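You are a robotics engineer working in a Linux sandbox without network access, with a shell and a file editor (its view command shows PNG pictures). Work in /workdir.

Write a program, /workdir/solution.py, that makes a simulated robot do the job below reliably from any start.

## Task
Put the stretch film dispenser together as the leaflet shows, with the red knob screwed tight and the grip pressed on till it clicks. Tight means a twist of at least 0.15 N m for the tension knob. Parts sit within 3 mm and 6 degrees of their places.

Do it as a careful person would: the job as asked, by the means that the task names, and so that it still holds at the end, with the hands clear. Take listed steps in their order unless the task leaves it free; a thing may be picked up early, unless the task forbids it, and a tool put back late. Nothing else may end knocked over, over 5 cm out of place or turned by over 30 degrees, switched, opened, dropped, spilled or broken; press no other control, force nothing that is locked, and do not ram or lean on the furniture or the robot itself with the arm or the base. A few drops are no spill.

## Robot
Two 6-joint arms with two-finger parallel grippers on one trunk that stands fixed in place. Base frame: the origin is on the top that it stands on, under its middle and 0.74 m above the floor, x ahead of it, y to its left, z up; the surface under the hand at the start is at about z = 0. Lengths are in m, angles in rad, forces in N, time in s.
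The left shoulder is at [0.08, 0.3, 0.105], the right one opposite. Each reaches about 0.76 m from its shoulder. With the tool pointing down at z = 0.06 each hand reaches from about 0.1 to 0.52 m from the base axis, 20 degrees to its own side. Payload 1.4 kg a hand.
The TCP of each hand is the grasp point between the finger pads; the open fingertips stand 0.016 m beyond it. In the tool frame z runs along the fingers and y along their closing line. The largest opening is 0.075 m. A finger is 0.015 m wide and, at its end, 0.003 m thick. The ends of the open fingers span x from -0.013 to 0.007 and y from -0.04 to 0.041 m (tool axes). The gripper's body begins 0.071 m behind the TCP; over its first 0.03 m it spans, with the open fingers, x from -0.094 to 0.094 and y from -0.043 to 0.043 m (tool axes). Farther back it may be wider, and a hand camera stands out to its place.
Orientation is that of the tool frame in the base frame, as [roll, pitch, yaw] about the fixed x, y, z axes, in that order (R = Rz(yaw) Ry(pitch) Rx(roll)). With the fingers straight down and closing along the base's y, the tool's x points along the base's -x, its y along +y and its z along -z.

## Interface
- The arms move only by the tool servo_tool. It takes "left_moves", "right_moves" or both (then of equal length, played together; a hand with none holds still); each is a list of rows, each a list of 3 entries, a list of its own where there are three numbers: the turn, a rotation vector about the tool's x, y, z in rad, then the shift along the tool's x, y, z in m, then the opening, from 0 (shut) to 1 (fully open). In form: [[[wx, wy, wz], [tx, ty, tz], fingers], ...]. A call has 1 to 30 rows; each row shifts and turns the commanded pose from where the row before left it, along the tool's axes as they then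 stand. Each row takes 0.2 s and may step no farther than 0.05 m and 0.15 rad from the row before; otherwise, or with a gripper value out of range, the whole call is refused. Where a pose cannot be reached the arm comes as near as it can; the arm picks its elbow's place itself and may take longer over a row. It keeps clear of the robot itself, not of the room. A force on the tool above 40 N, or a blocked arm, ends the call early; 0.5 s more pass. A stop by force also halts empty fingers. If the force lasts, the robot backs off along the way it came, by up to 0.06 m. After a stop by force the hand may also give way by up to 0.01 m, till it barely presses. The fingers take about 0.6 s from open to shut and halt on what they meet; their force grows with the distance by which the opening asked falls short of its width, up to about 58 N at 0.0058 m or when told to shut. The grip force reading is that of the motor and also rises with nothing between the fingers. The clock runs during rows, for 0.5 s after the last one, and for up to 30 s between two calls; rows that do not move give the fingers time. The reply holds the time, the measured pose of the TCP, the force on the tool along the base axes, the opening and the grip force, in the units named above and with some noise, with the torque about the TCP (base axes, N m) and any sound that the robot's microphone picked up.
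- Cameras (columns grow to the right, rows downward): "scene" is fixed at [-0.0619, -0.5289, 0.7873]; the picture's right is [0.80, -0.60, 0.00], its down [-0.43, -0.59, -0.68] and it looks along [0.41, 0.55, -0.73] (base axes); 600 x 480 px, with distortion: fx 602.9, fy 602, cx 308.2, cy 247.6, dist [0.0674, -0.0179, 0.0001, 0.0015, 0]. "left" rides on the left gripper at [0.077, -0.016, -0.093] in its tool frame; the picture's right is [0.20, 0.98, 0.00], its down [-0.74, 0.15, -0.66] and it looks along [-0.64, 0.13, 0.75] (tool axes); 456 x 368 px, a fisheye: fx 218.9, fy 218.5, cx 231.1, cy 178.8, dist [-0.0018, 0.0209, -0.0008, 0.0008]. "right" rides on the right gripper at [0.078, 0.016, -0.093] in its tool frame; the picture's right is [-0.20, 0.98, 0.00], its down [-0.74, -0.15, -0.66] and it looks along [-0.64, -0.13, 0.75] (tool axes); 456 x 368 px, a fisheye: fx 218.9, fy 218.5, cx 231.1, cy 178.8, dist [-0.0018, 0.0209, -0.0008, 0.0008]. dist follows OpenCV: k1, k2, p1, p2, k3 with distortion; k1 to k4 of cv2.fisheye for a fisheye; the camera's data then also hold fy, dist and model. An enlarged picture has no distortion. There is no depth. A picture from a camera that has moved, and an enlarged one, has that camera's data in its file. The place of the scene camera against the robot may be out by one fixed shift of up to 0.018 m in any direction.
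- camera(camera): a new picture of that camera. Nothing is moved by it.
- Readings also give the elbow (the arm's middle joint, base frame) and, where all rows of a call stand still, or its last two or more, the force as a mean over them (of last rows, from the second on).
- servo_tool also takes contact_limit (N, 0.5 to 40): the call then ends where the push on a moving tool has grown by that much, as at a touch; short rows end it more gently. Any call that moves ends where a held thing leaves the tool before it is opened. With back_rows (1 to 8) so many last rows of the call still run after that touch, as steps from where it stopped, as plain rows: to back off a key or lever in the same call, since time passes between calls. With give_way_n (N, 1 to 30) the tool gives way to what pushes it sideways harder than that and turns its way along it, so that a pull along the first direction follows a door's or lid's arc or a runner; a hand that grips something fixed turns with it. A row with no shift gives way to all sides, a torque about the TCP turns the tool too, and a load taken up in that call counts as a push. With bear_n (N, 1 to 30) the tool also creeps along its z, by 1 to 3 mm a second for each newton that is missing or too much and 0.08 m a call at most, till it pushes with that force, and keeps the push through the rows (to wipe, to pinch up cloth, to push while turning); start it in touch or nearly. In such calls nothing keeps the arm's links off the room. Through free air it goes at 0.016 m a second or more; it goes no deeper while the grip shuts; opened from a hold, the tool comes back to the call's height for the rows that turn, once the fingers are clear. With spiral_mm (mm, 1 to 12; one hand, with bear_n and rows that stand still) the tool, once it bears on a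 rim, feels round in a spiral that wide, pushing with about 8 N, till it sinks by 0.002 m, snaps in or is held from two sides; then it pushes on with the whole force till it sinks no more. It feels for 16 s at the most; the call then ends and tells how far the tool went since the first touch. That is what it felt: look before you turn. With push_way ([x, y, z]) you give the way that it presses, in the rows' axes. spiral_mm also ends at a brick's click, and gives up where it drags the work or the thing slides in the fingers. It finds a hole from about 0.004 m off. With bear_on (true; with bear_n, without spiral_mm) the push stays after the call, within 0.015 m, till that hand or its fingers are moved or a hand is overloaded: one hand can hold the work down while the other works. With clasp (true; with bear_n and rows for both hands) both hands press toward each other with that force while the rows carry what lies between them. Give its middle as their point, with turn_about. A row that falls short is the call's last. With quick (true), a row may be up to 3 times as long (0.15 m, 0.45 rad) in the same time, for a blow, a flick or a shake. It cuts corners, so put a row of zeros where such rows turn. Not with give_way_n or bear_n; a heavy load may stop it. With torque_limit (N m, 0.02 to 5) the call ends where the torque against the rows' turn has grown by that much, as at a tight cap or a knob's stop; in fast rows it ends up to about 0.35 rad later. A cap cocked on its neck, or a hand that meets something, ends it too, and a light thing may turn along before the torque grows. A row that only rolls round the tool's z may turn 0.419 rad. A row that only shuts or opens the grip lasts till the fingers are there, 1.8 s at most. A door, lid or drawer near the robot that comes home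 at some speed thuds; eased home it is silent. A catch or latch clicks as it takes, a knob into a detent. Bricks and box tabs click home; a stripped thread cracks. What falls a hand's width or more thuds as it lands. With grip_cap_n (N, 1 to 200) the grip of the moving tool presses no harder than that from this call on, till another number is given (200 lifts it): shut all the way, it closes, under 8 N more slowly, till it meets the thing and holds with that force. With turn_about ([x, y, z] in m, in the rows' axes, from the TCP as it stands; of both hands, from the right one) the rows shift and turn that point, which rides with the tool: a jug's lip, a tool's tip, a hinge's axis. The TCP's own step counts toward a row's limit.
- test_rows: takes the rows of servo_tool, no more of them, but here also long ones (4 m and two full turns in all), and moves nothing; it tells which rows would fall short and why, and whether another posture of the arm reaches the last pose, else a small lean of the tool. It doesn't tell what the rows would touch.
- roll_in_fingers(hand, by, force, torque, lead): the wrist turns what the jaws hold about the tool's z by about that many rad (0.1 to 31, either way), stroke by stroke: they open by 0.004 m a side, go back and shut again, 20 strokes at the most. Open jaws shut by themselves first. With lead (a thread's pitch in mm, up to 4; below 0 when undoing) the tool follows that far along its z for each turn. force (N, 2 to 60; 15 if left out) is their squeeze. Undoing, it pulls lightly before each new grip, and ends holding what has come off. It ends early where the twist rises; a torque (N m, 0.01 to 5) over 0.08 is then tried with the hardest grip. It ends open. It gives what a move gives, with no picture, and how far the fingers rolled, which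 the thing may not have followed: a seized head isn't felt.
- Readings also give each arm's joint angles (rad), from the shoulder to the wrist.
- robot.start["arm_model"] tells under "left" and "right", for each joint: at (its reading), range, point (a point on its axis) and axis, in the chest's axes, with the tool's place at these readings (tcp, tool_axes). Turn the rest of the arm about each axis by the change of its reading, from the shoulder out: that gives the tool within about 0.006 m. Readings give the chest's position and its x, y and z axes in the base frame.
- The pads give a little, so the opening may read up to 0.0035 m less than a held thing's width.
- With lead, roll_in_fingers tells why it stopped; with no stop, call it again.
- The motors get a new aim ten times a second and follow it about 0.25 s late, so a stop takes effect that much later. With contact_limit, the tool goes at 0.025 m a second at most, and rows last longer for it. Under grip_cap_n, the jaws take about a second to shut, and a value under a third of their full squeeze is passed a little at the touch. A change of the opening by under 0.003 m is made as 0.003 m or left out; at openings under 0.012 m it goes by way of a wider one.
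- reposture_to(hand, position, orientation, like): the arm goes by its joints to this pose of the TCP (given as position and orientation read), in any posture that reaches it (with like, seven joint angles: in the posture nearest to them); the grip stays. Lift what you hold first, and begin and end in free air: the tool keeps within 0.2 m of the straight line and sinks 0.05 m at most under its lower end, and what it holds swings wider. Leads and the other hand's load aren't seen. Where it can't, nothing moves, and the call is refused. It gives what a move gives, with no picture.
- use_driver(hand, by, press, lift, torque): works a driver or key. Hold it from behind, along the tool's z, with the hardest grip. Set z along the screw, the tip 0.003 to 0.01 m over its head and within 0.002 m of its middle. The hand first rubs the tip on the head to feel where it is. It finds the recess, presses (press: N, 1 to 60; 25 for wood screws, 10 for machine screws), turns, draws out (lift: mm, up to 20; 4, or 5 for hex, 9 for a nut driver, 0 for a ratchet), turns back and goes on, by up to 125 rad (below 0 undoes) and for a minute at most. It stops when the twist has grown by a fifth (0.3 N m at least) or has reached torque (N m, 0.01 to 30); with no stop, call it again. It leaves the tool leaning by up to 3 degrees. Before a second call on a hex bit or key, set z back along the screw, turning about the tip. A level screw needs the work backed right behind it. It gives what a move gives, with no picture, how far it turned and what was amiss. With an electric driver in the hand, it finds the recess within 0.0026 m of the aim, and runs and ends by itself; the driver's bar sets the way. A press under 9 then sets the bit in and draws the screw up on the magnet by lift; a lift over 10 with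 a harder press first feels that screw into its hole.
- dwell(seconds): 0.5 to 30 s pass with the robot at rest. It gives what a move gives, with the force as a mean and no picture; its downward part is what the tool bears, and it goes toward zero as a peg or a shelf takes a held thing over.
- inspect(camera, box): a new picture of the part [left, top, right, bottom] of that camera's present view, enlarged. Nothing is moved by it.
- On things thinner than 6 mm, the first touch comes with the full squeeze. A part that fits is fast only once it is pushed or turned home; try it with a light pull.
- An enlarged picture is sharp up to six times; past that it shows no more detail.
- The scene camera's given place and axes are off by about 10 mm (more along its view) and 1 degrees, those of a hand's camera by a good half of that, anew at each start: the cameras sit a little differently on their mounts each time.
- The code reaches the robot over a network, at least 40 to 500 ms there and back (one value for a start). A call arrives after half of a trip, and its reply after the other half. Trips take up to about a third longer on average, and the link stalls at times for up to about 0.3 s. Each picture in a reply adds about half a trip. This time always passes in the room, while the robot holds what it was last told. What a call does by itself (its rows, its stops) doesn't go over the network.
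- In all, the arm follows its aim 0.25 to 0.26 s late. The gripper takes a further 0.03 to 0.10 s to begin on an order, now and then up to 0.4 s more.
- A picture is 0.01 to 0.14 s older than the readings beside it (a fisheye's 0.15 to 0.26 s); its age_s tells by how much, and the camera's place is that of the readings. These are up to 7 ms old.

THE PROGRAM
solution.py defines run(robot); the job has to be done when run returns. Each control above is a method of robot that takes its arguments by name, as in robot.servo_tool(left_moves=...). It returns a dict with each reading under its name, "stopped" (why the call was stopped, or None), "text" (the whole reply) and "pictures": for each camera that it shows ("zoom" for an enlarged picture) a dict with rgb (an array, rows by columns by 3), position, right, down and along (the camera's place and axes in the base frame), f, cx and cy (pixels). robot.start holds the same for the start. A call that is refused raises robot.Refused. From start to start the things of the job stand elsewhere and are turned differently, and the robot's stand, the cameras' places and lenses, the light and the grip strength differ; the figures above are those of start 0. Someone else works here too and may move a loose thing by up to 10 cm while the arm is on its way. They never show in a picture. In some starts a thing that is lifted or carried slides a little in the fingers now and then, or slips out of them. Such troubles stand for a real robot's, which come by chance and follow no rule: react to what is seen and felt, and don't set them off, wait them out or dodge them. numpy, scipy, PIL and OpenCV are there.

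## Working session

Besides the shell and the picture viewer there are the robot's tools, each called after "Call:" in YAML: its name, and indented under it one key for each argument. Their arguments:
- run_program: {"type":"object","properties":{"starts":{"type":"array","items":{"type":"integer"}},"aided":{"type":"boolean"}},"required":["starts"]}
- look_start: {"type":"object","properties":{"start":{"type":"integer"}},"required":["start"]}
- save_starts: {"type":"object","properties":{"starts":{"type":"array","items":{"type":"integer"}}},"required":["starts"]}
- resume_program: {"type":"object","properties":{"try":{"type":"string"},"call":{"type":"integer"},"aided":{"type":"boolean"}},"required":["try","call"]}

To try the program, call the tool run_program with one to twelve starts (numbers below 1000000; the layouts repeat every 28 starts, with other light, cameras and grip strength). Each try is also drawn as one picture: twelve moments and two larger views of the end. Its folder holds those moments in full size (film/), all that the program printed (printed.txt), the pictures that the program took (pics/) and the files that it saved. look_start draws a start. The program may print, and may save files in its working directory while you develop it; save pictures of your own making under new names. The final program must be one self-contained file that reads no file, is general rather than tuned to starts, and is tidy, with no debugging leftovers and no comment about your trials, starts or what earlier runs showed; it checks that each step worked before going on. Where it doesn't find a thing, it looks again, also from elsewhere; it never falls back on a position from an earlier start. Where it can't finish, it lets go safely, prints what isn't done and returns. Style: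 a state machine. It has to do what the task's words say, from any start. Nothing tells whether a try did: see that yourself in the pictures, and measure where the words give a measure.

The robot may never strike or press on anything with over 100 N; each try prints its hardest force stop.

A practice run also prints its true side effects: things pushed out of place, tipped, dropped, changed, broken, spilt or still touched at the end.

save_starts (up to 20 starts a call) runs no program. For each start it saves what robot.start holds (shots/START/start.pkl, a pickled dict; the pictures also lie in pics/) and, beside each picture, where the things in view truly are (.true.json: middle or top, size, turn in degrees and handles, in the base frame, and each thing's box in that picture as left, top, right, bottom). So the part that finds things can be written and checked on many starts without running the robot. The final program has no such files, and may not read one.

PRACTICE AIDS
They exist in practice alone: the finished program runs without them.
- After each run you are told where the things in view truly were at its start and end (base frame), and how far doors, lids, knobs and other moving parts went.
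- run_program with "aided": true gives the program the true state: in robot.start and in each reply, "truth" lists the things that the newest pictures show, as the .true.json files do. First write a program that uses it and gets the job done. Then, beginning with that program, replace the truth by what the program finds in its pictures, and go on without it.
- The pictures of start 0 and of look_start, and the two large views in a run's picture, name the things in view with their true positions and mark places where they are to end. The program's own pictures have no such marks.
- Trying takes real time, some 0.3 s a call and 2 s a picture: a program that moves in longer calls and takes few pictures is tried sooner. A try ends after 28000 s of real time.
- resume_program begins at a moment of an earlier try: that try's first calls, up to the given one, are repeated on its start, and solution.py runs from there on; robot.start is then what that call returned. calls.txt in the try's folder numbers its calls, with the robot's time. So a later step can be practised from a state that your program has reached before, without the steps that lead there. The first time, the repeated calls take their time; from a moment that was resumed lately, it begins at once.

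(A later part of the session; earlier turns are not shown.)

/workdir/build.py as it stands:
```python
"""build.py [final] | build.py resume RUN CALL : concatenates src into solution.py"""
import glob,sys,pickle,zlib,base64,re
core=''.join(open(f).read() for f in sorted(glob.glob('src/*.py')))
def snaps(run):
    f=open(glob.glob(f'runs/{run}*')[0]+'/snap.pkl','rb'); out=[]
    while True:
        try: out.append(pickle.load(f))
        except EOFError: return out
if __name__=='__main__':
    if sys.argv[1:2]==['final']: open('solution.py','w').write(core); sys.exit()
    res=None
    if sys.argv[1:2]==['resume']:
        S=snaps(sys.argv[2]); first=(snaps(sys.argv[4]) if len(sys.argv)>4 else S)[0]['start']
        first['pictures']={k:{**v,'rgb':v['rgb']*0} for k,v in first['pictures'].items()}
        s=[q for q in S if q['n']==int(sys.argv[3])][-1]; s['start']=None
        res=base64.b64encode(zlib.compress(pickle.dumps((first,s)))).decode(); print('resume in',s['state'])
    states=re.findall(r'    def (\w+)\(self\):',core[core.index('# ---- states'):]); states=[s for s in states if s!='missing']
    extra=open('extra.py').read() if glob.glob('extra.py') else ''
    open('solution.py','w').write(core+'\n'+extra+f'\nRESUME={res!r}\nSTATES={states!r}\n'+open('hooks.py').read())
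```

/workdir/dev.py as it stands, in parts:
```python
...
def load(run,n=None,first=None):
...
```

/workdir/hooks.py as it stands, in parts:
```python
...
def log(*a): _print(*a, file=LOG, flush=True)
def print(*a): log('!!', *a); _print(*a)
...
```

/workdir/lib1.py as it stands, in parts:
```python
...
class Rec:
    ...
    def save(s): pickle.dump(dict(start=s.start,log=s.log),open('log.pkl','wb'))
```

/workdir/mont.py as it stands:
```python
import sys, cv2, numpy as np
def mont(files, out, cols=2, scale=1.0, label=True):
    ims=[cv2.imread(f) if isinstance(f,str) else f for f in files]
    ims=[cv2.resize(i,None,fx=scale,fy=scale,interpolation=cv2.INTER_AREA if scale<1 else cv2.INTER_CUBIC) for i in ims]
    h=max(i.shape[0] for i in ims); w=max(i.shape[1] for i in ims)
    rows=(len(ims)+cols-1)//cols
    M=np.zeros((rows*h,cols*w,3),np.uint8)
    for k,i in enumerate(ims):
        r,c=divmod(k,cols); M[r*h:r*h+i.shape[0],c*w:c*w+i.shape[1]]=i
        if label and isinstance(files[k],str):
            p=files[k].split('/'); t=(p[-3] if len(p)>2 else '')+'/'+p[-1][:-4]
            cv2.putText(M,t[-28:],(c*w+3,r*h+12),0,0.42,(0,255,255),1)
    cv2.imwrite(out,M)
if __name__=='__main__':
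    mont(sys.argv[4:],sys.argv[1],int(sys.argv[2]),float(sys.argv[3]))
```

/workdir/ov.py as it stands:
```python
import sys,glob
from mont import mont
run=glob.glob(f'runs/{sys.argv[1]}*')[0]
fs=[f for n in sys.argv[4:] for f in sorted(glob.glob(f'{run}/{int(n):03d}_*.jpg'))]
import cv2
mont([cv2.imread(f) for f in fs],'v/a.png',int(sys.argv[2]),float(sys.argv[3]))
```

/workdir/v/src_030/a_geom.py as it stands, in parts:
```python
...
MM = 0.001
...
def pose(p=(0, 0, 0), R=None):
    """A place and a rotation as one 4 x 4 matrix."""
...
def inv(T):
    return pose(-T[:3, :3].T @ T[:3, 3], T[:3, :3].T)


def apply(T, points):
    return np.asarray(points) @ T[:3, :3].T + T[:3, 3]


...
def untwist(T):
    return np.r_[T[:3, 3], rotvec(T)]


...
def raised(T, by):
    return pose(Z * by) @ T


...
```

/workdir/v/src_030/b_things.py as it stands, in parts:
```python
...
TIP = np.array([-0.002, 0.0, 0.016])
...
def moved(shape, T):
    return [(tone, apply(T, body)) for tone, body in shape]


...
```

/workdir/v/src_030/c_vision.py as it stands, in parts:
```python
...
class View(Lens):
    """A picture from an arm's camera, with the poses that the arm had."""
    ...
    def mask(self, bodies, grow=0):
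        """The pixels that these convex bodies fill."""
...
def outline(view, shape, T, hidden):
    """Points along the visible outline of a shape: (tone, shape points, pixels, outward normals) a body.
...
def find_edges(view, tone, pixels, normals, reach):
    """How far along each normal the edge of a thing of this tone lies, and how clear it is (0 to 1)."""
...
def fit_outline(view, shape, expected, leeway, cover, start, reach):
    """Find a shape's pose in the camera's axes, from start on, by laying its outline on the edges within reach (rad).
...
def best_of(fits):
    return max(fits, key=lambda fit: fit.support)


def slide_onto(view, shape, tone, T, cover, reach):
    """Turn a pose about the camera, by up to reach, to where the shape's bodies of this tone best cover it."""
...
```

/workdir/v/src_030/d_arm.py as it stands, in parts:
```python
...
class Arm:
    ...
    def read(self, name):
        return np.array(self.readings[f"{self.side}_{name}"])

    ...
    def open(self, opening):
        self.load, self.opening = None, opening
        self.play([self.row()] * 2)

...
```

Call:
run_program:
  starts: [89,93,95,96,97,98,99,100,101,102]

```text
start 89: the program ran to its end; ended at 1356 s after 725 calls; force stops 0; side effects: none; picture: runs/030_start89/film.png
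truly, at the start (base frame, m): brake disc middle [0.443, -0.049, 0.017], turned -60.0 degrees; black core plug middle [0.369, 0.392, 0.026], turned -171.0 degrees; stretch film roll middle [0.44, 0.288, 0.062], turned 167.0 degrees; orange core plug middle [0.421, -0.285, 0.027], turned -78.0 degrees; thrust collar middle [0.355, 0.018, 0.017], turned -39.0 degrees; tension knob middle [0.453, -0.206, 0.025], turned 154.0 degrees; rubber grip middle [0.3, -0.328, 0.029], turned -45.0 degrees; dispenser frame middle [0.325, 0.115, 0.09], turned -180.0 degrees; orange t-shirt middle [0.597, -0.347, 0.04], its own corners (two of the hem, then the upper outer ends) [[0.553, -0.354, 0.006], [0.598, -0.355, 0.005], [0.652, -0.425, 0.005], [0.584, -0.237, 0.005]], the middle of its top edge [0.644, -0.332, 0.006], 19% lying open; white clothes tub middle [0.599, -0.34, 0.038], turned -90.0 degrees; grey work board middle [0.325, 0.05, 0.009], turned -90.0 degrees; leaflet middle [0.599, 0.08, 0.133], turned -90.0 degrees; bundle of card pads middle [0.606, 0.57, 0.014], turned -87.0 degrees
truly, at the end (base frame, m): brake disc middle [0.367, 0.114, 0.024], turned -51.0 degrees; black core plug middle [0.367, 0.114, 0.042], turned 136.0 degrees; stretch film roll middle [0.367, 0.114, 0.085], turned 130.0 degrees; orange core plug middle [0.367, 0.114, 0.129], turned -17.0 degrees; thrust collar middle [0.368, 0.114, 0.148], turned -11.0 degrees; tension knob middle [0.367, 0.114, 0.165], turned -140.0 degrees; rubber grip middle [0.326, -0.314, 0.028], turned 48.0 degrees; dispenser frame middle [0.325, 0.115, 0.09], turned 179.0 degrees; orange t-shirt middle [0.597, -0.347, 0.04], its own corners (two of the hem, then the upper outer ends) [[0.553, -0.354, 0.006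], [0.598, -0.355, 0.005], [0.652, -0.425, 0.005], [0.584, -0.237, 0.005]], the middle of its top edge [0.644, -0.332, 0.006], 19% lying open; white clothes tub middle [0.599, -0.34, 0.038], turned -90.0 degrees; grey work board middle [0.325, 0.05, 0.009], turned -90.0 degrees; bundle of card pads middle [0.606, 0.57, 0.014], turned -87.0 degrees
Setback: the right fingers were not made out
Setback: the right fingers were not made out
Setback: the right fingers were not made out
Setback: the right fingers were not made out
Setback: the right fingers were not made out
Setback: the right fingers were not made out
Setback: the right fingers were not made out
Setback: the right fingers were not made out
Setback: the right fingers were not made out
Setback: the right fingers were not made out
Setback: the right fingers were not made out
Setback: the right fingers were not made out
Setback: the right fingers were not made out
Setback: the right fingers were not made out
Setback: the right fingers were not made out
Setback: the right fingers were not made out
Setback: the right fingers were not made out
Setback: the right fingers were not made out
Setback: the right fingers were not made out
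Setback: the right fingers were not made out
Setback: the rubber grip is not in the hand
Not done: the rubber grip is not fitted; the grip has not clicked

start 93: the program ran to its end; ended at 1116 s after 548 calls; force stops 0; side effects: none; picture: runs/030_start93/film.png
truly, at the start (base frame, m): brake disc middle [0.437, -0.029, 0.017], turned -92.0 degrees; black core plug middle [0.325, 0.35, 0.026], turned -90.0 degrees; stretch film roll middle [0.41, 0.411, 0.062], turned 141.0 degrees; orange core plug middle [0.422, -0.352, 0.027], turned -144.0 degrees; thrust collar middle [0.368, 0.017, 0.017], turned 31.0 degrees; tension knob middle [0.29, -0.259, 0.025], turned 40.0 degrees; rubber grip middle [0.366, -0.208, 0.029], turned 60.0 degrees; dispenser frame middle [0.325, 0.115, 0.09], turned -180.0 degrees; orange t-shirt middle [0.601, -0.354, 0.04], its own corners (two of the hem, then the upper outer ends) [[0.557, -0.36, 0.006], [0.602, -0.361, 0.005], [0.656, -0.431, 0.005], [0.587, -0.243, 0.005]], the middle of its top edge [0.647, -0.338, 0.006], 19% lying open; white clothes tub middle [0.602, -0.346, 0.038], turned -90.0 degrees; grey work board middle [0.325, 0.05, 0.009], turned -90.0 degrees; leaflet middle [0.599, 0.08, 0.133], turned -90.0 degrees; bundle of card pads middle [0.606, 0.57, 0.014], turned -87.0 degrees
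truly, at the end (base frame, m): brake disc middle [0.368, 0.114, 0.024], turned -95.0 degrees; black core plug middle [0.368, 0.114, 0.042], turned -137.0 degrees; stretch film roll middle [0.368, 0.114, 0.085], turned 70.0 degrees; orange core plug middle [0.368, 0.114, 0.129], turned -78.0 degrees; thrust collar middle [0.368, 0.114, 0.148], turned 57.0 degrees; tension knob middle [0.368, 0.114, 0.165], turned 100.0 degrees; rubber grip middle [0.27, 0.116, 0.075], turned -173.0 degrees; dispenser frame middle [0.326, 0.115, 0.09], turned 179.0 degrees; orange t-shirt middle [0.601, -0.354, 0.04], its own corners (two of the hem, then the upper outer ends) [[0.557, -0.36, 0.006], [0.602, -0.361, 0.005], [0.656, -0.431, 0.005], [0.587, -0.243, 0.005]], the middle of its top edge [0.647, -0.338, 0.006], 19% lying open; white clothes tub middle [0.602, -0.346, 0.038], turned -90.0 degrees; grey work board middle [0.325, 0.05, 0.009], turned -90.0 degrees; bundle of card pads middle [0.606, 0.57, 0.014], turned -87.0 degrees
The dispenser is put together.

start 95: the program ran to its end; ended at 1247 s after 659 calls; force stops 0; side effects: none; picture: runs/030_start95/film.png
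truly, at the start (base frame, m): brake disc middle [0.305, 0.2, 0.017], turned -90.0 degrees; black core plug middle [0.397, 0.371, 0.026], turned 155.0 degrees; stretch film roll middle [0.415, 0.268, 0.062], turned -90.0 degrees; orange core plug middle [0.453, -0.273, 0.027], turned -23.0 degrees; thrust collar middle [0.448, 0.075, 0.017], turned 33.0 degrees; tension knob middle [0.363, -0.245, 0.025], turned 177.0 degrees; rubber grip middle [0.403, -0.367, 0.029], turned -133.0 degrees; orange t-shirt middle [0.604, -0.391, 0.04], its own corners (two of the hem, then the upper outer ends) [[0.56, -0.397, 0.006], [0.605, -0.399, 0.005], [0.658, -0.469, 0.005], [0.591, -0.281, 0.005]], the middle of its top edge [0.65, -0.376, 0.006], 19% lying open; white clothes tub middle [0.606, -0.384, 0.038], turned -90.0 degrees; dispenser frame middle [0.325, 0.065, 0.09], turned -180.0 degrees; grey work board middle [0.325, 0.0, 0.009], turned -90.0 degrees; bundle of card pads middle [0.606, 0.52, 0.014], turned -87.0 degrees; leaflet middle [0.599, 0.03, 0.133], turned -90.0 degrees
truly, at the end (base frame, m): black core plug middle [0.367, 0.065, 0.042], turned 97.0 degrees; stretch film roll middle [0.367, 0.065, 0.085], turned -129.0 degrees; orange core plug middle [0.368, 0.064, 0.129], turned 35.0 degrees; thrust collar middle [0.368, 0.065, 0.148], turned 90.0 degrees; tension knob middle [0.368, 0.064, 0.165], turned 148.0 degrees; rubber grip middle [0.27, 0.066, 0.075], turned -77.0 degrees; orange t-shirt middle [0.604, -0.391, 0.04], its own corners (two of the hem, then the upper outer ends) [[0.56, -0.397, 0.006], [0.605, -0.399, 0.005], [0.658, -0.469, 0.005], [0.591, -0.281, 0.005]], the middle of its top edge [0.65, -0.376, 0.006], 19% lying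 open; dispenser frame middle [0.326, 0.065, 0.09], turned 179.0 degrees; white clothes tub middle [0.606, -0.384, 0.038], turned -90.0 degrees; bundle of card pads middle [0.606, 0.52, 0.014], turned -87.0 degrees
Setback: the thrust collar is not in the hand
Setback: the tension knob is not in the hand
The dispenser is put together.

start 96: the program ran to its end; ended at 822 s after 495 calls; force stops 0; side effects: none; picture: runs/030_start96/film.png
truly, at the start (base frame, m): brake disc middle [0.459, 0.012, 0.017], turned 174.0 degrees; black core plug middle [0.325, 0.35, 0.026], turned -90.0 degrees; stretch film roll middle [0.439, 0.303, 0.062], turned 65.0 degrees; orange core plug middle [0.324, -0.209, 0.027], turned -160.0 degrees; thrust collar middle [0.342, 0.004, 0.017], turned -150.0 degrees; tension knob middle [0.314, -0.349, 0.025], turned 165.0 degrees; rubber grip middle [0.438, -0.376, 0.027], turned -28.0 degrees; dispenser frame middle [0.325, 0.115, 0.09], turned -180.0 degrees; orange t-shirt middle [0.604, -0.37, 0.04], its own corners (two of the hem, then the upper outer ends) [[0.56, -0.377, 0.006], [0.605, -0.377, 0.005], [0.66, -0.446, 0.005], [0.588, -0.26, 0.005]], the middle of its top edge [0.65, -0.353, 0.006], 19% lying open; white clothes tub middle [0.605, -0.362, 0.038], turned -89.0 degrees; grey work board middle [0.325, 0.05, 0.009], turned -90.0 degrees; leaflet middle [0.599, 0.08, 0.133], turned -90.0 degrees; bundle of card pads middle [0.606, 0.57, 0.014], turned -87.0 degrees
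truly, at the end (base frame, m): brake disc middle [0.367, 0.115, 0.024], turned 167.0 degrees; black core plug middle [0.367, 0.114, 0.042], turned -134.0 degrees; stretch film roll middle [0.366, 0.115, 0.085], turned 27.0 degrees; orange core plug middle [0.367, 0.115, 0.129], turned -136.0 degrees; thrust collar middle [0.367, 0.115, 0.148], turned -169.0 degrees; tension knob middle [0.367, 0.114, 0.165], turned -160.0 degrees; rubber grip middle [0.269, 0.116, 0.075], turned -173.0 degrees; dispenser frame middle [0.325, 0.115, 0.09], turned 179.0 degrees; orange t-shirt middle [0.604, -0.37, 0.04], its own corners (two of the hem, then the upper outer ends) [[0.56, -0.377, 0.006], [0.605, -0.377, 0.005], [0.66, -0.446, 0.005], [0.588, -0.26, 0.005]], the middle of its top edge [0.65, -0.353, 0.006], 19% lying open; white clothes tub middle [0.605, -0.362, 0.038], turned -89.0 degrees; grey work board middle [0.325, 0.05, 0.009], turned -90.0 degrees; bundle of card pads middle [0.606, 0.57, 0.014], turned -87.0 degrees
The dispenser is put together.

start 97: the program ran to its end; ended at 1017 s after 499 calls; force stops 0; side effects: none; picture: runs/030_start97/film.png
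truly, at the start (base frame, m): brake disc middle [0.405, 0.096, 0.017], turned 47.0 degrees; black core plug middle [0.325, 0.45, 0.026], turned -90.0 degrees; stretch film roll middle [0.441, 0.404, 0.062], turned -154.0 degrees; orange core plug middle [0.328, -0.149, 0.027], turned 14.0 degrees; thrust collar middle [0.322, 0.011, 0.017], turned -98.0 degrees; tension knob middle [0.416, -0.27, 0.025], turned 0.0 degrees; rubber grip middle [0.397, -0.2, 0.029], turned 11.0 degrees; orange t-shirt middle [0.597, -0.247, 0.04], its own corners (two of the hem, then the upper outer ends) [[0.553, -0.254, 0.006], [0.598, -0.255, 0.005], [0.652, -0.325, 0.005], [0.584, -0.137, 0.005]], the middle of its top edge [0.644, -0.232, 0.006], 19% lying open; white clothes tub middle [0.599, -0.24, 0.038], turned -90.0 degrees; dispenser frame middle [0.325, 0.215, 0.09], turned -180.0 degrees; grey work board middle [0.325, 0.15, 0.009], turned -90.0 degrees; bundle of card pads middle [0.606, 0.67, 0.014], turned -87.0 degrees
truly, at the end (base frame, m): brake disc middle [0.367, 0.214, 0.024], turned 51.0 degrees; black core plug middle [0.367, 0.215, 0.042], turned -137.0 degrees; stretch film roll middle [0.367, 0.215, 0.085], turned 179.0 degrees; orange core plug middle [0.367, 0.215, 0.129], turned 57.0 degrees; thrust collar middle [0.367, 0.215, 0.148], turned -60.0 degrees; tension knob middle [0.367, 0.214, 0.165], turned 50.0 degrees; rubber grip middle [0.269, 0.216, 0.075], turned -162.0 degrees; dispenser frame middle [0.325, 0.215, 0.09], turned 179.0 degrees; grey work board middle [0.325, 0.15, 0.009], turned -90.0 degrees; orange t-shirt middle [0.597, -0.247, 0.04], its own corners (two of the hem, then the upper outer ends) [[0.553, -0.254, 0.006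], [0.598, -0.255, 0.005], [0.652, -0.325, 0.005], [0.584, -0.137, 0.005]], the middle of its top edge [0.644, -0.232, 0.006], 19% lying open; white clothes tub middle [0.599, -0.24, 0.038], turned -90.0 degrees; leaflet middle [0.599, 0.18, 0.133], turned -90.0 degrees
The dispenser is put together.

start 98: the program ran to its end; ended at 947 s after 510 calls; force stops 0; side effects: none; picture: runs/030_start98/film.png
truly, at the start (base frame, m): brake disc middle [0.305, 0.25, 0.017], turned -90.0 degrees; black core plug middle [0.325, 0.35, 0.026], turned -90.0 degrees; stretch film roll middle [0.41, 0.343, 0.062], turned 110.0 degrees; orange core plug middle [0.434, -0.265, 0.027], turned -133.0 degrees; thrust collar middle [0.296, 0.035, 0.017], turned 69.0 degrees; tension knob middle [0.298, -0.326, 0.025], turned -48.0 degrees; rubber grip middle [0.346, -0.252, 0.029], turned 88.0 degrees; dispenser frame middle [0.325, 0.115, 0.09], turned -180.0 degrees; orange t-shirt middle [0.603, -0.335, 0.04], its own corners (two of the hem, then the upper outer ends) [[0.559, -0.342, 0.006], [0.604, -0.342, 0.005], [0.66, -0.411, 0.005], [0.587, -0.225, 0.005]], the middle of its top edge [0.649, -0.318, 0.006], 19% lying open; white clothes tub middle [0.604, -0.327, 0.038], turned -89.0 degrees; grey work board middle [0.325, 0.05, 0.009], turned -90.0 degrees; leaflet middle [0.599, 0.08, 0.133], turned -90.0 degrees; bundle of card pads middle [0.606, 0.57, 0.014], turned -87.0 degrees
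truly, at the end (base frame, m): brake disc middle [0.368, 0.114, 0.024], turned -107.0 degrees; black core plug middle [0.368, 0.115, 0.042], turned -124.0 degrees; stretch film roll middle [0.369, 0.115, 0.085], turned 85.0 degrees; orange core plug middle [0.368, 0.115, 0.129], turned -65.0 degrees; thrust collar middle [0.369, 0.114, 0.148], turned -16.0 degrees; tension knob middle [0.368, 0.114, 0.165], turned -24.0 degrees; rubber grip middle [0.27, 0.116, 0.075], turned -69.0 degrees; dispenser frame middle [0.326, 0.115, 0.09], turned 179.0 degrees; orange t-shirt middle [0.603, -0.335, 0.04], its own corners (two of the hem, then the upper outer ends) [[0.559, -0.342, 0.006], [0.604, -0.342, 0.005], [0.66, -0.411, 0.005], [0.587, -0.225, 0.005]], the middle of its top edge [0.649, -0.318, 0.006], 19% lying open; white clothes tub middle [0.604, -0.327, 0.038], turned -89.0 degrees; grey work board middle [0.325, 0.05, 0.009], turned -90.0 degrees; bundle of card pads middle [0.606, 0.57, 0.014], turned -87.0 degrees
The dispenser is put together.

start 99: the program ran to its end; ended at 1075 s after 526 calls; force stops 0; side effects: none; picture: runs/030_start99/film.png
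truly, at the start (base frame, m): brake disc middle [0.419, 0.202, 0.017], turned -177.0 degrees; black core plug middle [0.381, 0.421, 0.026], turned 126.0 degrees; stretch film roll middle [0.415, 0.275, 0.062], turned -90.0 degrees; orange core plug middle [0.357, -0.27, 0.027], turned 74.0 degrees; thrust collar middle [0.32, 0.003, 0.017], turned -112.0 degrees; tension knob middle [0.39, -0.358, 0.025], turned -146.0 degrees; rubber grip middle [0.457, -0.256, 0.029], turned -122.0 degrees; orange t-shirt middle [0.597, -0.347, 0.04], its own corners (two of the hem, then the upper outer ends) [[0.553, -0.354, 0.006], [0.598, -0.355, 0.005], [0.652, -0.425, 0.005], [0.584, -0.237, 0.005]], the middle of its top edge [0.644, -0.332, 0.006], 19% lying open; white clothes tub middle [0.599, -0.34, 0.038], turned -90.0 degrees; grey work board middle [0.325, 0.05, 0.009], turned -90.0 degrees; bundle of card pads middle [0.606, 0.57, 0.014], turned -87.0 degrees; dispenser frame middle [0.325, 0.115, 0.09], turned -180.0 degrees; leaflet middle [0.599, 0.08, 0.133], turned -90.0 degrees
truly, at the end (base frame, m): brake disc middle [0.368, 0.114, 0.024], turned 155.0 degrees; black core plug middle [0.368, 0.114, 0.042], turned 67.0 degrees; stretch film roll middle [0.368, 0.114, 0.085], turned -121.0 degrees; orange core plug middle [0.368, 0.114, 0.129], turned 149.0 degrees; thrust collar middle [0.368, 0.113, 0.148], turned -129.0 degrees; tension knob middle [0.368, 0.115, 0.165], turned -77.0 degrees; rubber grip middle [0.27, 0.116, 0.075], turned -15.0 degrees; dispenser frame middle [0.326, 0.115, 0.09], turned 179.0 degrees; orange t-shirt middle [0.597, -0.347, 0.04], its own corners (two of the hem, then the upper outer ends) [[0.553, -0.354, 0.006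], [0.598, -0.355, 0.005], [0.652, -0.425, 0.005], [0.584, -0.237, 0.005]], the middle of its top edge [0.644, -0.332, 0.006], 19% lying open; white clothes tub middle [0.599, -0.34, 0.038], turned -90.0 degrees; grey work board middle [0.325, 0.05, 0.009], turned -90.0 degrees; bundle of card pads middle [0.606, 0.57, 0.014], turned -87.0 degrees
The dispenser is put together.

start 100: the program ran to its end; ended at 1041 s after 585 calls; force stops 0; side effects: none; picture: runs/030_start100/film.png
truly, at the start (base frame, m): brake disc middle [0.382, 0.164, 0.017], turned -111.0 degrees; black core plug middle [0.325, 0.3, 0.026], turned -90.0 degrees; stretch film roll middle [0.407, 0.299, 0.062], turned 160.0 degrees; orange core plug middle [0.374, -0.414, 0.027], turned -70.0 degrees; thrust collar middle [0.468, 0.086, 0.017], turned -61.0 degrees; tension knob middle [0.426, -0.227, 0.025], turned 26.0 degrees; rubber grip middle [0.328, -0.303, 0.029], turned 46.0 degrees; orange t-shirt middle [0.599, -0.401, 0.04], its own corners (two of the hem, then the upper outer ends) [[0.555, -0.407, 0.006], [0.6, -0.408, 0.005], [0.654, -0.478, 0.005], [0.587, -0.29, 0.005]], the middle of its top edge [0.646, -0.385, 0.006], 19% lying open; white clothes tub middle [0.601, -0.393, 0.038], turned -90.0 degrees; dispenser frame middle [0.325, 0.065, 0.09], turned -180.0 degrees; bundle of card pads middle [0.606, 0.52, 0.014], turned -87.0 degrees; grey work board middle [0.325, 0.0, 0.009], turned -90.0 degrees; leaflet middle [0.599, 0.03, 0.133], turned -90.0 degrees
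truly, at the end (base frame, m): black core plug middle [0.367, 0.065, 0.042], turned -135.0 degrees; stretch film roll middle [0.367, 0.065, 0.085], turned 112.0 degrees; orange core plug middle [0.367, 0.065, 0.129], turned 4.0 degrees; thrust collar middle [0.368, 0.064, 0.148], turned -47.0 degrees; tension knob middle [0.368, 0.065, 0.165], turned -25.0 degrees; rubber grip middle [0.27, 0.066, 0.075], turned -168.0 degrees; dispenser frame middle [0.326, 0.065, 0.09], turned 180.0 degrees; orange t-shirt middle [0.599, -0.401, 0.04], its own corners (two of the hem, then the upper outer ends) [[0.555, -0.407, 0.006], [0.6, -0.408, 0.005], [0.654, -0.478, 0.005], [0.587, -0.29, 0.005]], the middle of its top edge [0.646, -0.385, 0.006], 19% lying open; white clothes tub middle [0.601, -0.393, 0.038], turned -90.0 degrees; bundle of card pads middle [0.606, 0.52, 0.014], turned -87.0 degrees
Setback: the orange core plug is not in the hand
The dispenser is put together.

start 101: the program ran to its end; ended at 1038 s after 602 calls; force stops 0; side effects: none; picture: runs/030_start101/film.png
truly, at the start (base frame, m): brake disc middle [0.46, 0.131, 0.017], turned 95.0 degrees; black core plug middle [0.415, 0.367, 0.026], turned -1.0 degrees; stretch film roll middle [0.437, 0.281, 0.062], turned -109.0 degrees; orange core plug middle [0.446, -0.349, 0.027], turned 79.0 degrees; thrust collar middle [0.463, -0.049, 0.017], turned 77.0 degrees; tension knob middle [0.372, -0.18, 0.025], turned 52.0 degrees; rubber grip middle [0.361, -0.335, 0.029], turned -151.0 degrees; dispenser frame middle [0.325, 0.115, 0.09], turned -180.0 degrees; orange t-shirt middle [0.597, -0.347, 0.04], its own corners (two of the hem, then the upper outer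 ends) [[0.553, -0.354, 0.006], [0.598, -0.355, 0.005], [0.652, -0.425, 0.005], [0.584, -0.237, 0.005]], the middle of its top edge [0.644, -0.332, 0.006], 19% lying open; white clothes tub middle [0.599, -0.34, 0.038], turned -90.0 degrees; grey work board middle [0.325, 0.05, 0.009], turned -90.0 degrees; leaflet middle [0.599, 0.08, 0.133], turned -90.0 degrees; bundle of card pads middle [0.606, 0.57, 0.014], turned -87.0 degrees
truly, at the end (base frame, m): black core plug middle [0.367, 0.115, 0.042], turned 32.0 degrees; stretch film roll middle [0.367, 0.115, 0.085], turned -140.0 degrees; orange core plug middle [0.368, 0.114, 0.129], turned 163.0 degrees; thrust collar middle [0.368, 0.114, 0.148], turned 63.0 degrees; tension knob middle [0.367, 0.114, 0.165], turned 43.0 degrees; rubber grip middle [0.269, 0.116, 0.075], turned -125.0 degrees; dispenser frame middle [0.325, 0.115, 0.09], turned 179.0 degrees; orange t-shirt middle [0.597, -0.347, 0.04], its own corners (two of the hem, then the upper outer ends) [[0.553, -0.354, 0.006], [0.598, -0.355, 0.005], [0.652, -0.425, 0.005], [0.584, -0.237, 0.005]], the middle of its top edge [0.644, -0.332, 0.006], 19% lying open; white clothes tub middle [0.599, -0.34, 0.038], turned -90.0 degrees; grey work board middle [0.325, 0.05, 0.009], turned -90.0 degrees
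Setback: the thrust collar is not in the hand
The dispenser is put together.

start 102: the program ran to its end; ended at 980 s after 551 calls; force stops 0; side effects: none; picture: runs/030_start102/film.png
truly, at the start (base frame, m): brake disc middle [0.454, 0.128, 0.017], turned -18.0 degrees; black core plug middle [0.39, 0.392, 0.026], turned 2.0 degrees; stretch film roll middle [0.421, 0.293, 0.062], turned 100.0 degrees; orange core plug middle [0.446, -0.186, 0.027], turned -135.0 degrees; thrust collar middle [0.426, 0.042, 0.017], turned -111.0 degrees; tension knob middle [0.369, -0.179, 0.025], turned 12.0 degrees; rubber grip middle [0.385, -0.324, 0.029], turned -34.0 degrees; dispenser frame middle [0.325, 0.115, 0.09], turned -180.0 degrees; orange t-shirt middle [0.597, -0.347, 0.04], its own corners (two of the hem, then the upper outer ends) [[0.553, -0.354, 0.006], [0.598, -0.355, 0.005], [0.652, -0.425, 0.005], [0.584, -0.237, 0.005]], the middle of its top edge [0.644, -0.332, 0.006], 19% lying open; white clothes tub middle [0.599, -0.34, 0.038], turned -90.0 degrees; grey work board middle [0.325, 0.05, 0.009], turned -90.0 degrees; leaflet middle [0.599, 0.08, 0.133], turned -90.0 degrees; bundle of card pads middle [0.606, 0.57, 0.014], turned -87.0 degrees
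truly, at the end (base frame, m): brake disc middle [0.368, 0.115, 0.024], turned -14.0 degrees; black core plug middle [0.367, 0.115, 0.042], turned -34.0 degrees; stretch film roll middle [0.368, 0.115, 0.085], turned 76.0 degrees; orange core plug middle [0.368, 0.115, 0.129], turned -95.0 degrees; thrust collar middle [0.369, 0.115, 0.148], turned -133.0 degrees; tension knob middle [0.368, 0.114, 0.165], turned -17.0 degrees; rubber grip middle [0.27, 0.116, 0.075], turned -160.0 degrees; dispenser frame middle [0.326, 0.115, 0.09], turned 179.0 degrees; orange t-shirt middle [0.597, -0.347, 0.04], its own corners (two of the hem, then the upper outer ends) [[0.553, -0.354, 0.006], [0.598, -0.355, 0.005], [0.652, -0.425, 0.005], [0.584, -0.237, 0.005]], the middle of its top edge [0.644, -0.332, 0.006], 19% lying open; white clothes tub middle [0.599, -0.34, 0.038], turned -90.0 degrees; grey work board middle [0.325, 0.05, 0.009], turned -90.0 degrees
Setback: the thrust collar is not in the hand
The dispenser is put together.
```

```bash
cd /workdir; grep see_fingers runs/030_start89/log.txt | cut -c1-110 | awk 'NR<=14 || NR%12==0' | head -26; grep see_fingers runs/030_start89/log.txt | tail -2; grep -h see_fingers runs/02[78]*/log.txt runs/030_start{9,10}*/log.txt | awk '{print $3}' | sort | uniq -c | tr '\n' ' '; python3 ov.py 030_start89 4 0.8 $(grep see_fingers runs/030_start89/log.txt | head -4 | cut -d_ -f1 | sed 's/^0*//')
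```

```text
006_see_fingers ok 0.86 n184 left [ 3.3  2.8 -3.8] [-0.  -0.1 -0.3]
008_see_fingers ok 0.68 n139 right [0. 0. 0.] [0. 0. 0.]
010_see_fingers ok 0.70 n146 right [0. 0. 0.] [0. 0. 0.]
012_see_fingers ok 0.61 n128 right [0. 0. 0.] [0. 0. 0.]
014_see_fingers ok 0.69 n144 right [0. 0. 0.] [0. 0. 0.]
016_see_fingers ok 0.70 n146 right [0. 0. 0.] [0. 0. 0.]
017_see_fingers ok 0.86 n181 left [ 3.2  2.9 -3.8] [ 0.  -0.1 -0.3]
019_see_fingers ok 0.68 n139 right [0. 0. 0.] [0. 0. 0.]
021_see_fingers ok 0.70 n146 right [0. 0. 0.] [0. 0. 0.]
023_see_fingers ok 0.58 n124 right [0. 0. 0.] [0. 0. 0.]
025_see_fingers ok 0.68 n142 right [0. 0. 0.] [0. 0. 0.]
027_see_fingers ok 0.70 n146 right [0. 0. 0.] [0. 0. 0.]
028_see_fingers ok 0.87 n181 left [ 3.2  2.9 -3.8] [ 0.  -0.1 -0.3]
030_see_fingers ok 0.68 n139 right [0. 0. 0.] [0. 0. 0.]
049_see_fingers ok 0.70 n146 right [0. 0. 0.] [0. 0. 0.]
071_see_fingers ok 0.70 n146 right [0. 0. 0.] [0. 0. 0.]
093_see_fingers ok 0.70 n146 right [0. 0. 0.] [0. 0. 0.]
115_see_fingers ok 0.70 n146 right [0. 0. 0.] [0. 0. 0.]
137_see_fingers ok 0.70 n146 right [0. 0. 0.] [0. 0. 0.]
159_see_fingers ok 0.70 n146 right [0. 0. 0.] [0. 0. 0.]
181_see_fingers ok 0.69 n145 right [0. 0. 0.] [0. 0. 0.]
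203_see_fingers ok 0.70 n146 right [0. 0. 0.] [0. 0. 0.]
225_see_fingers ok 0.70 n146 right [0. 0. 0.] [0. 0. 0.]
232_see_fingers ok 0.59 n126 right [0. 0. 0.] [0. 0. 0.]
234_see_fingers ok 0.71 n149 right [4.9 3.2 8.6] [-0.2  0.1  0.5]
      1 0.78       2 0.80       3 0.81      10 0.82      10 0.83      11 0.84       9 0.85       3 0.86       4 0.87       2 0.88       3 0.92       1 0.93       1 0.97 
```

View /workdir/v/a.png

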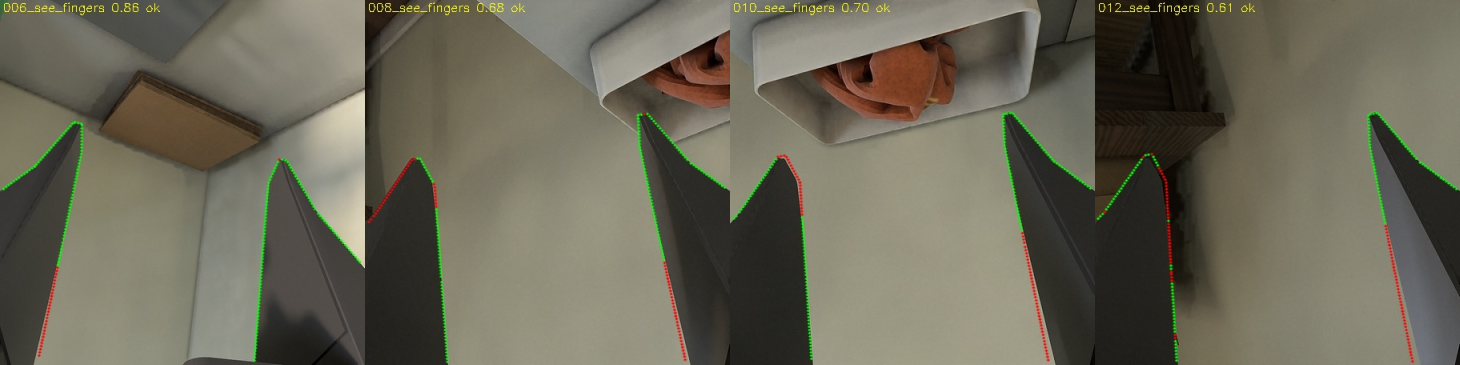

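```bash
cd /workdir && sed -n 85,170p src/c_vision.py; cat > t37.py <<'E'
from dev import *
import re,pickle
out=[]
for d in sorted(glob.glob('runs/02[789]*')+glob.glob('runs/030*')):
    r=d[5:]; L=open(d+'/log.txt').read(); job,D=load(r,0)
    for n,sup,side in re.findall(r'(\d+)_see_fingers \w+ ([\d.]+) n\d+ (\w+)',L)[:3]:
        n=int(n)
        for k in sorted(D):
            if k<=n and 'left_position' in D[k]['r']: job.left.readings.update(D[k]['r'])
        arm=getattr(job,side); out.append(dict(r=r,side=side,pic=D[n]['r']['pictures']['zoom'],width=arm.width,given=arm.given_mount,sup=float(sup)))
pickle.dump(out,open('v/fingers.pkl','wb')); print(len(out))
E
python3 t37.py; sed -n 42,58p src/c_vision.py
```

```text
def outline(view, shape, T, hidden):
    """Points along the visible outline of a shape: (tone, shape points, pixels, outward normals) a body.

    Bodies of one tone merge, later bodies cover earlier ones, and one without a tone only covers."""
    placed = bodies_of(shape, T)
    flat = [view.project(P) for P in placed]
    hulls = [hull(uv) for uv in flat]
    found = []
    for k, ((tone, body), P, uv, a) in enumerate(zip(shape, placed, flat, hulls)):
        if tone is None or len(a) < 3:
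            continue
        b = np.roll(a, -1)
        side = uv[b] - uv[a]
        ends = np.r_[0, np.cumsum(norm(side))]
        s = np.arange(2, ends[-1], max(4, ends[-1] / 3000))
        i = np.searchsorted(ends, s) - 1
        t = ((s - ends[i]) / (ends[i + 1] - ends[i]))[:, None]
        pixels = uv[a[i]] + side[i] * t
        t = t * P[a[i], 2:] / (t * P[a[i], 2:] + (1 - t) * P[b[i], 2:])
        points = body[a[i]] * (1 - t) + body[b[i]] * t
        keep = view.shows(pixels, hidden) & (apply(T, points)[:, 2] > 0.02)
        for j, (other, _) in enumerate(shape):
            if j != k and (j > k or other == tone) and keep.any() and len(hulls[j]) > 2:
                keep[keep] = ~within(flat[j][hulls[j]], pixels[keep], -0.3 if other == tone else 3)
        if keep.any():
            found.append((tone, points[keep], pixels[keep], unit(np.c_[side[i, 1], -side[i, 0]])[keep]))
    return found


def find_edges(view, tone, pixels, normals, reach):
    """How far along each normal the edge of a thing of this tone lies, and how clear it is (0 to 1)."""
    s = np.arange(-reach - 4, reach + 4.1, 0.5)
    along = np.c_[-normals[:, 1], normals[:, 0]]
    grids = [np.float32((pixels + along * a)[:, None] + normals[:, None] * s[:, None]) for a in (-1.5, 0, 1.5)]
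    colour = np.mean([cv2.remap(view.smooth, g[..., 0], g[..., 1], cv2.INTER_LINEAR, borderMode=cv2.BORDER_REPLICATE)
                      for g in grids], axis=0)
    drop = np.log(np.roll(colour, 2, axis=1) / np.roll(colour, -2, axis=1)) / 2
    if tone == "steel":
        score = 0.5 * norm(drop)
    elif tone in ("dark", "white"):
        score = drop.mean(axis=2) * (1 if tone == "white" else -1)
    else:
        score = drop @ (level(HUES[tone][0] * DEG)[:2] @ CHROMA)
    if tone == "green":
        score = np.maximum(score, 0.15 * norm(drop))
    peak = (score > np.roll(score, 1, axis=1)) & (score >= np.roll(score, -1, axis=1)) & (np.abs(s) <= reach)
    best = np.argmax(np.minimum(score, 0.04 + 0.25 * score) * peak * np.exp(-0.8 * (s / reach) ** 2), axis=1)
    rows = np.arange(len(pixels))
    clear = np.clip((score[rows, best] - 0.008) / 0.022, 0, 1) * peak[rows, best]
    near = np.clip(best[:, None] + np.arange(-5, 6), 0, len(s) - 1)
    patch = colour[rows[:, None], near]
    slope = np.maximum((np.diff(patch, axis=1) * unit(patch[:, -1] - patch[:, 0])[:, None]).sum(axis=2), 0) ** 2
    return s[best] + slope @ np.arange(-2.25, 2.3, 0.5) / (slope.sum(axis=1) + 1e-9), clear


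def fit_outline(view, shape, expected, leeway, cover, start, reach):
    """Find a shape's pose in the camera's axes, from start on, by laying its outline on the edges within reach (rad).

    leeway holds how far it may be from `expected` along and about its own axes; cover holds bodies in front of it.
    The fit's support is the share of the visible outline that lies on edges, and points is their number."""
    hidden, stiff = view.mask(cover, 2 + int(0.006 * view.f[0])), np.diag(1 / np.square(leeway))
    x = untwist(inv(expected) @ start)
    for share in (1, 0.7, 0.5, 0.3, 0.2, 0.1, 0, 0):
        span, rows = int(max(3, reach * share * view.f[0])), []
        nudged = [expected @ twist(x + d) for d in np.r_[np.zeros((1, 6)), np.eye(6) * 1e-6]]
        for tone, points, pixels, normals in outline(view, shape, nudged[0], hidden):
            flat = [view.project(apply(T, points)) for T in nudged]
            slopes = np.array([((uv - flat[0]) * normals).sum(axis=1) for uv in flat[1:]]).T * 1e6
            rows.append((slopes, *find_edges(view, tone, pixels, normals, span)))
        if sum(len(row[0]) for row in rows) < 12:
            return Fit(nudged[0], 0.0, 0, view)
        J, off, clear = (np.concatenate(column) for column in zip(*rows))
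        step = np.zeros(6)
        for width in max(0.9, span / 4) * np.array([3, 2, 1.5, 1, 1, 1]):
            weight = clear / (1 + ((off - J @ step) / width) ** 2) ** 2 / 4
            step = np.linalg.solve(J.T @ (J * weight[:, None]) + stiff, J.T @ (weight * off) - stiff @ x)
        x = x + step
    on_edge = (np.abs(off - J @ step) < 1.5) & (clear > 0.3)
    return Fit(expected @ twist(x), on_edge.mean(), int(on_edge.sum()), view)


def best_of(fits):
    return max(fits, key=lambda fit: fit.support)

71


class View(Lens):
    """A picture from an arm's camera, with the poses that the arm had."""

    def __init__(self, data, arm):
        super().__init__(data)
        self.arm, self.joints, self.tool = arm, arm.chain.inverse(arm.read_pose), arm.tool
        self.camera = self.tool @ arm.mount
        self.fingers = bodies_of(finger_shape(arm.width), inv(arm.mount))
        self.smooth = cv2.GaussianBlur(data["rgb"].astype(np.float32), (0, 0), 0.8) + 12
        levels = np.log(self.smooth)
        self.light, chroma = levels.mean(axis=2), levels @ CHROMA.T
        grey = (norm(chroma) < 0.2) & (self.light > 3.8) & (self.light < 5.4)
        self.chroma = chroma - (np.median(chroma[grey], axis=0) if grey.sum() > 100 else 0)

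    def mask(self, bodies, grow=0):
```

```bash
cd /workdir && cat > t38.py <<'E'
from dev import *
import pickle,sys
F=pickle.load(open('v/fingers.pkl','rb'))
job,D=load('030_start89',0)
def shape_of(sec,opening,bt=2.85):
    sections=np.array(sec)*MM; bodies=[]
    for pair in zip(sections,sections[1:]):
        for side in (-1,1):
            body=np.array([(x,y,z) for z,front,back,thick in pair for x,y in ((front,0),(front,thick),(back,0),(back,bt*MM))])
            body[:,1]=side*(body[:,1]+opening/2+0.0002); bodies.append(body)
    return [("dark" if k<len(bodies)-2 else None,b) for k,b in enumerate(bodies)]
def fit(f,sec,full=False):
    v=f.setdefault('v',None) or View(f['pic'],job.left); f['v']=v
    local,expected=moved(shape_of(sec,f['width']),pose(-TIP)),inv(f['given'])@pose(TIP)
    if 'T' in f and not full: return fit_outline(v,local,expected,[.008]*6,[],f['T'],.015),local
    fits=[]
    for depth in (0,-.007,.007,-.014,.014):
        slid=slide_onto(v,local,'dark',raised(expected,depth),[],.12)
        fits.append(fit_outline(v,local,expected,[.008]*6,[],pose(slid[:3,3],expected[:3,:3]),.03))
    b=best_of(fits); f['T']=b.pose; return b,local
OLD=[(16,3.8,-8.9,2.85),(-11.8,4.2,-29,7.5),(-45,6.4,-53,19),(-60,7,-94,24)]
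def resid(sec):
    rows=[];sups=[]
    for f in F:
        b,local=fit(f,sec); sups.append(b.support); v=b.view; sgn=1 if f['side']=='left' else -1
        for tone,P,uv,n in outline(v,local,b.pose,v.mask([],1)):
            off,cl=find_edges(v,tone,uv,n,12); z=apply(b.pose,P)[:,2]; Q=(P+TIP)*1e3
            rows+=list(np.c_[Q[:,0],Q[:,1]*sgn,Q[:,2],off*z/v.f[0]*1e3][cl>.5])
    R=np.array(rows); print('support',np.round(np.percentile(sups,[0,10,50,90])*100))
    for name,m in (('+y front in',(R[:,1]>0)&(R[:,0]>3)&(R[:,1]<39)),('+y front out',(R[:,1]>39)&(R[:,0]>3)),('+y back',(R[:,1]>0)&(R[:,0]<-8)),('-y front in',(R[:,1]<0)&(R[:,0]>3)&(R[:,1]>-39)),('-y front out',(R[:,1]<-39)&(R[:,0]>3)),('-y back',(R[:,1]<0)&(R[:,0]<-8))):
        print(name,[(int(z),round(float(np.median(R[m&(abs(R[:,2]-z)<2.5),3])),2)) for z in np.arange(13.5,-46,-5) if (m&(abs(R[:,2]-z)<2.5)).sum()>10])
if __name__=='__main__': resid(OLD)
E
python3 t38.py
```

```text
support [68. 81. 84. 88.]
+y front in []
+y front out [(13, 0.1), (8, 0.09), (3, 0.07), (-1, 0.05), (-6, 0.03), (-11, 0.09), (-16, 0.05), (-21, 0.01), (-26, -0.02), (-31, -0.05), (-36, -0.03)]
+y back [(13, -0.43), (8, -0.19), (3, 0.04), (-1, 0.12), (-6, 0.1), (-11, 0.08), (-16, 0.06), (-21, 0.04), (-26, 0.02), (-31, -0.01), (-36, -0.02)]
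-y front in []
-y front out [(13, -0.11), (8, -0.08), (3, -0.08), (-1, -0.07), (-6, -0.07), (-11, -0.04), (-16, -0.03), (-21, -0.0), (-26, 0.03), (-31, 0.08)]
-y back [(13, -0.13), (8, -0.01), (3, 0.11), (-1, 0.08), (-6, -0.09), (-11, -0.25), (-16, -0.41), (-21, -0.58), (-26, -0.74), (-31, -0.9), (-36, -1.06), (-41, -1.19)]
```

```bash
cd /workdir && cat > t39.py <<'E'
import t38
from t38 import *
def shape_of(sec,opening):
    sections=np.array(sec)*MM; bodies=[]
    for pair in zip(sections,sections[1:]):
        for side in (-1,1):
            body=np.array([(x,y,z) for z,front,back,thick,gap in pair for x,y in ((front,0),(front,thick),(back,gap),(back,gap+.00285))])
            body[:,1]=side*(body[:,1]+opening/2+0.0002); bodies.append(body)
    return [("dark" if k<len(bodies)-2 else None,b) for k,b in enumerate(bodies)]
t38.shape_of=shape_of
S0=np.array([(16,3.8,-8.9,2.85,0),(-11.8,4.2,-29,7.5,0),(-45,6.4,-53,19,0),(-60,7,-94,24,0)],float)
free=[(0,2),(0,3),(1,2),(1,3),(1,4),(2,2),(2,3),(2,4)]
def sec(x):
    S=S0.copy()
    for (i,j),v in zip(free,x): S[i,j]+=v
    return S
G=[f for f in F if f['sup']>.78][::4]+[f for f in F if f['sup']<.75][:2]
def res(x):
    rows=[]
    for f in G:
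        b,local=fit(f,sec(x)); v=b.view; sgn=1 if f['side']=='left' else -1
        for tone,P,uv,n in outline(v,local,b.pose,v.mask([],1)):
            off,cl=find_edges(v,tone,uv,n,12); z=apply(b.pose,P)[:,2]; Q=(P+TIP)*1e3
            rows+=list(np.c_[Q[:,0],Q[:,1]*sgn,Q[:,2],off*z/v.f[0]*1e3][cl>.5])
    R=np.array(rows); out=[]
    for m in ((R[:,1]>39)&(R[:,0]>2),(R[:,1]>0)&(R[:,0]<-6),(R[:,1]<-39)&(R[:,0]>2),(R[:,1]<0)&(R[:,0]<-6)):
        for z in np.arange(13.5,-32,-5):
            k=m&(abs(R[:,2]-z)<2.5); out.append(np.median(R[k,3]) if k.sum()>5 else 0)
    return np.array(out)
if __name__=='__main__':
    x=np.zeros(len(free))
    for it in range(4):
        r=res(x); J=np.array([(res(x+d*.4)-r)/.4 for d in np.eye(len(x))]).T
        x=x-np.linalg.solve(J.T@J+np.eye(len(x))*.002,J.T@r+.002*x); print(round(float(np.sqrt((r**2).mean())),3),np.round(x*10))
    np.set_printoptions(precision=2); print(sec(x)); np.save('v/sec.npy',sec(x))
    old=[fit(f,S0,True)[0] for f in F]; new=[fit(f,sec(x),True)[0] for f in F]
    for side in ('left','right'):
        d=np.array([untwist(inv(a.pose)@b.pose)*1e3 for a,b,f in zip(old,new,F) if f['side']==side]); print(side,np.median(d,0),d.std(0))
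    resid(sec(x))
E
time python3 t39.py
```

```text
0.245 [  3.  -3. -15.  -4.   2.  -5.  -5.  10.]
0.106 [  7.  -3. -17.  -4.   4. -31.  -5.  15.]
0.085 [  3.  -5.  -4.  -6.  -0. -13. -13.  11.]
0.096 [  3.  -6. -10.  -8.   1. -27. -16.  12.]
[[ 16.     3.8   -8.59   2.24   0.  ]
 [-11.8    4.2  -30.01   6.65   0.07]
 [-45.     6.4  -55.74  17.41   1.21]
 [-60.     7.   -94.    24.     0.  ]]
left [ 0.84  0.04  0.16 -3.22 -2.31  3.4 ] [0.06 0.02 0.15 2.12 1.69 1.17]
right [ 0.84 -0.04  0.21  2.75 -2.5  -3.39] [0.14 0.03 0.31 2.17 2.24 1.73]
support [92. 95. 96. 97.]
+y front in []
+y front out [(13, -0.04), (8, -0.0), (3, 0.01), (-1, 0.03), (-6, 0.04), (-11, 0.06), (-16, 0.01), (-21, 0.03), (-26, 0.05), (-31, 0.06), (-36, 0.1)]
+y back [(13, -0.19), (8, -0.02), (3, 0.14), (-1, 0.15), (-6, 0.04), (-11, -0.05), (-16, -0.03), (-21, 0.01), (-26, 0.05), (-31, 0.08), (-36, 0.12)]
-y front in []
-y front out [(13, -0.19), (8, -0.05), (3, -0.03), (-1, -0.01), (-6, 0.01), (-11, -0.0), (-16, -0.15), (-21, -0.07), (-26, 0.0), (-31, 0.09), (-36, 0.08)]
-y back [(13, -0.02), (8, 0.12), (3, 0.25), (-1, 0.25), (-6, 0.09), (-11, -0.05), (-16, -0.06), (-21, -0.05), (-26, -0.05), (-31, -0.04), (-36, -0.03), (-41, -0.02)]
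real	1m38.096s
user	1m36.410s
sys	0m1.851s
```

```bash
cd /workdir && cat > t40.py <<'E'
from t39 import *
np.set_printoptions(precision=2)
old=[fit(f,S0,True)[0] for f in F]
for S in ([(16,3.8,-8.9,2.85,0),(-11.8,4.2,-29,7.5,0.2),(-45,6.4,-54,19,1.3),(-60,7,-94,24,1.3)],
          [(16,3.8,-8.5,2.7,0),(-11.8,4.2,-29.3,7.3,0.15),(-45,6.4,-54.2,18.6,1.3),(-60,7,-94,24,1.3)],
          [(16,3.8,-8.5,2.5,0),(-11.8,4.2,-29.5,7,0.1),(-45,6.4,-55,18,1.2),(-60,7,-94,24,1.2)]):
    new=[fit(f,S,True)[0] for f in F]
    d=np.array([untwist(inv(a.pose)@b.pose)*1e3 for a,b,f in zip(old,new,F) if f['side']=='left'])
    print(np.round(np.percentile([b.support for b in new],[0,10,50,90])*100),np.median(d,0),d.std(0))
E
python3 t40.py
```

```text
[77. 84. 94. 97.] [-0.08  0.07  0.33 -0.14  2.45  3.15] [0.16 0.07 0.25 2.71 2.33 2.37]
[77. 90. 96. 98.] [ 0.18  0.08  0.3  -0.73  1.8   3.83] [0.12 0.06 0.22 2.45 1.85 2.06]
[87. 94. 97. 98.] [ 0.49  0.09  0.27 -2.22 -0.01  4.91] [0.07 0.03 0.19 2.   1.37 1.27]
```

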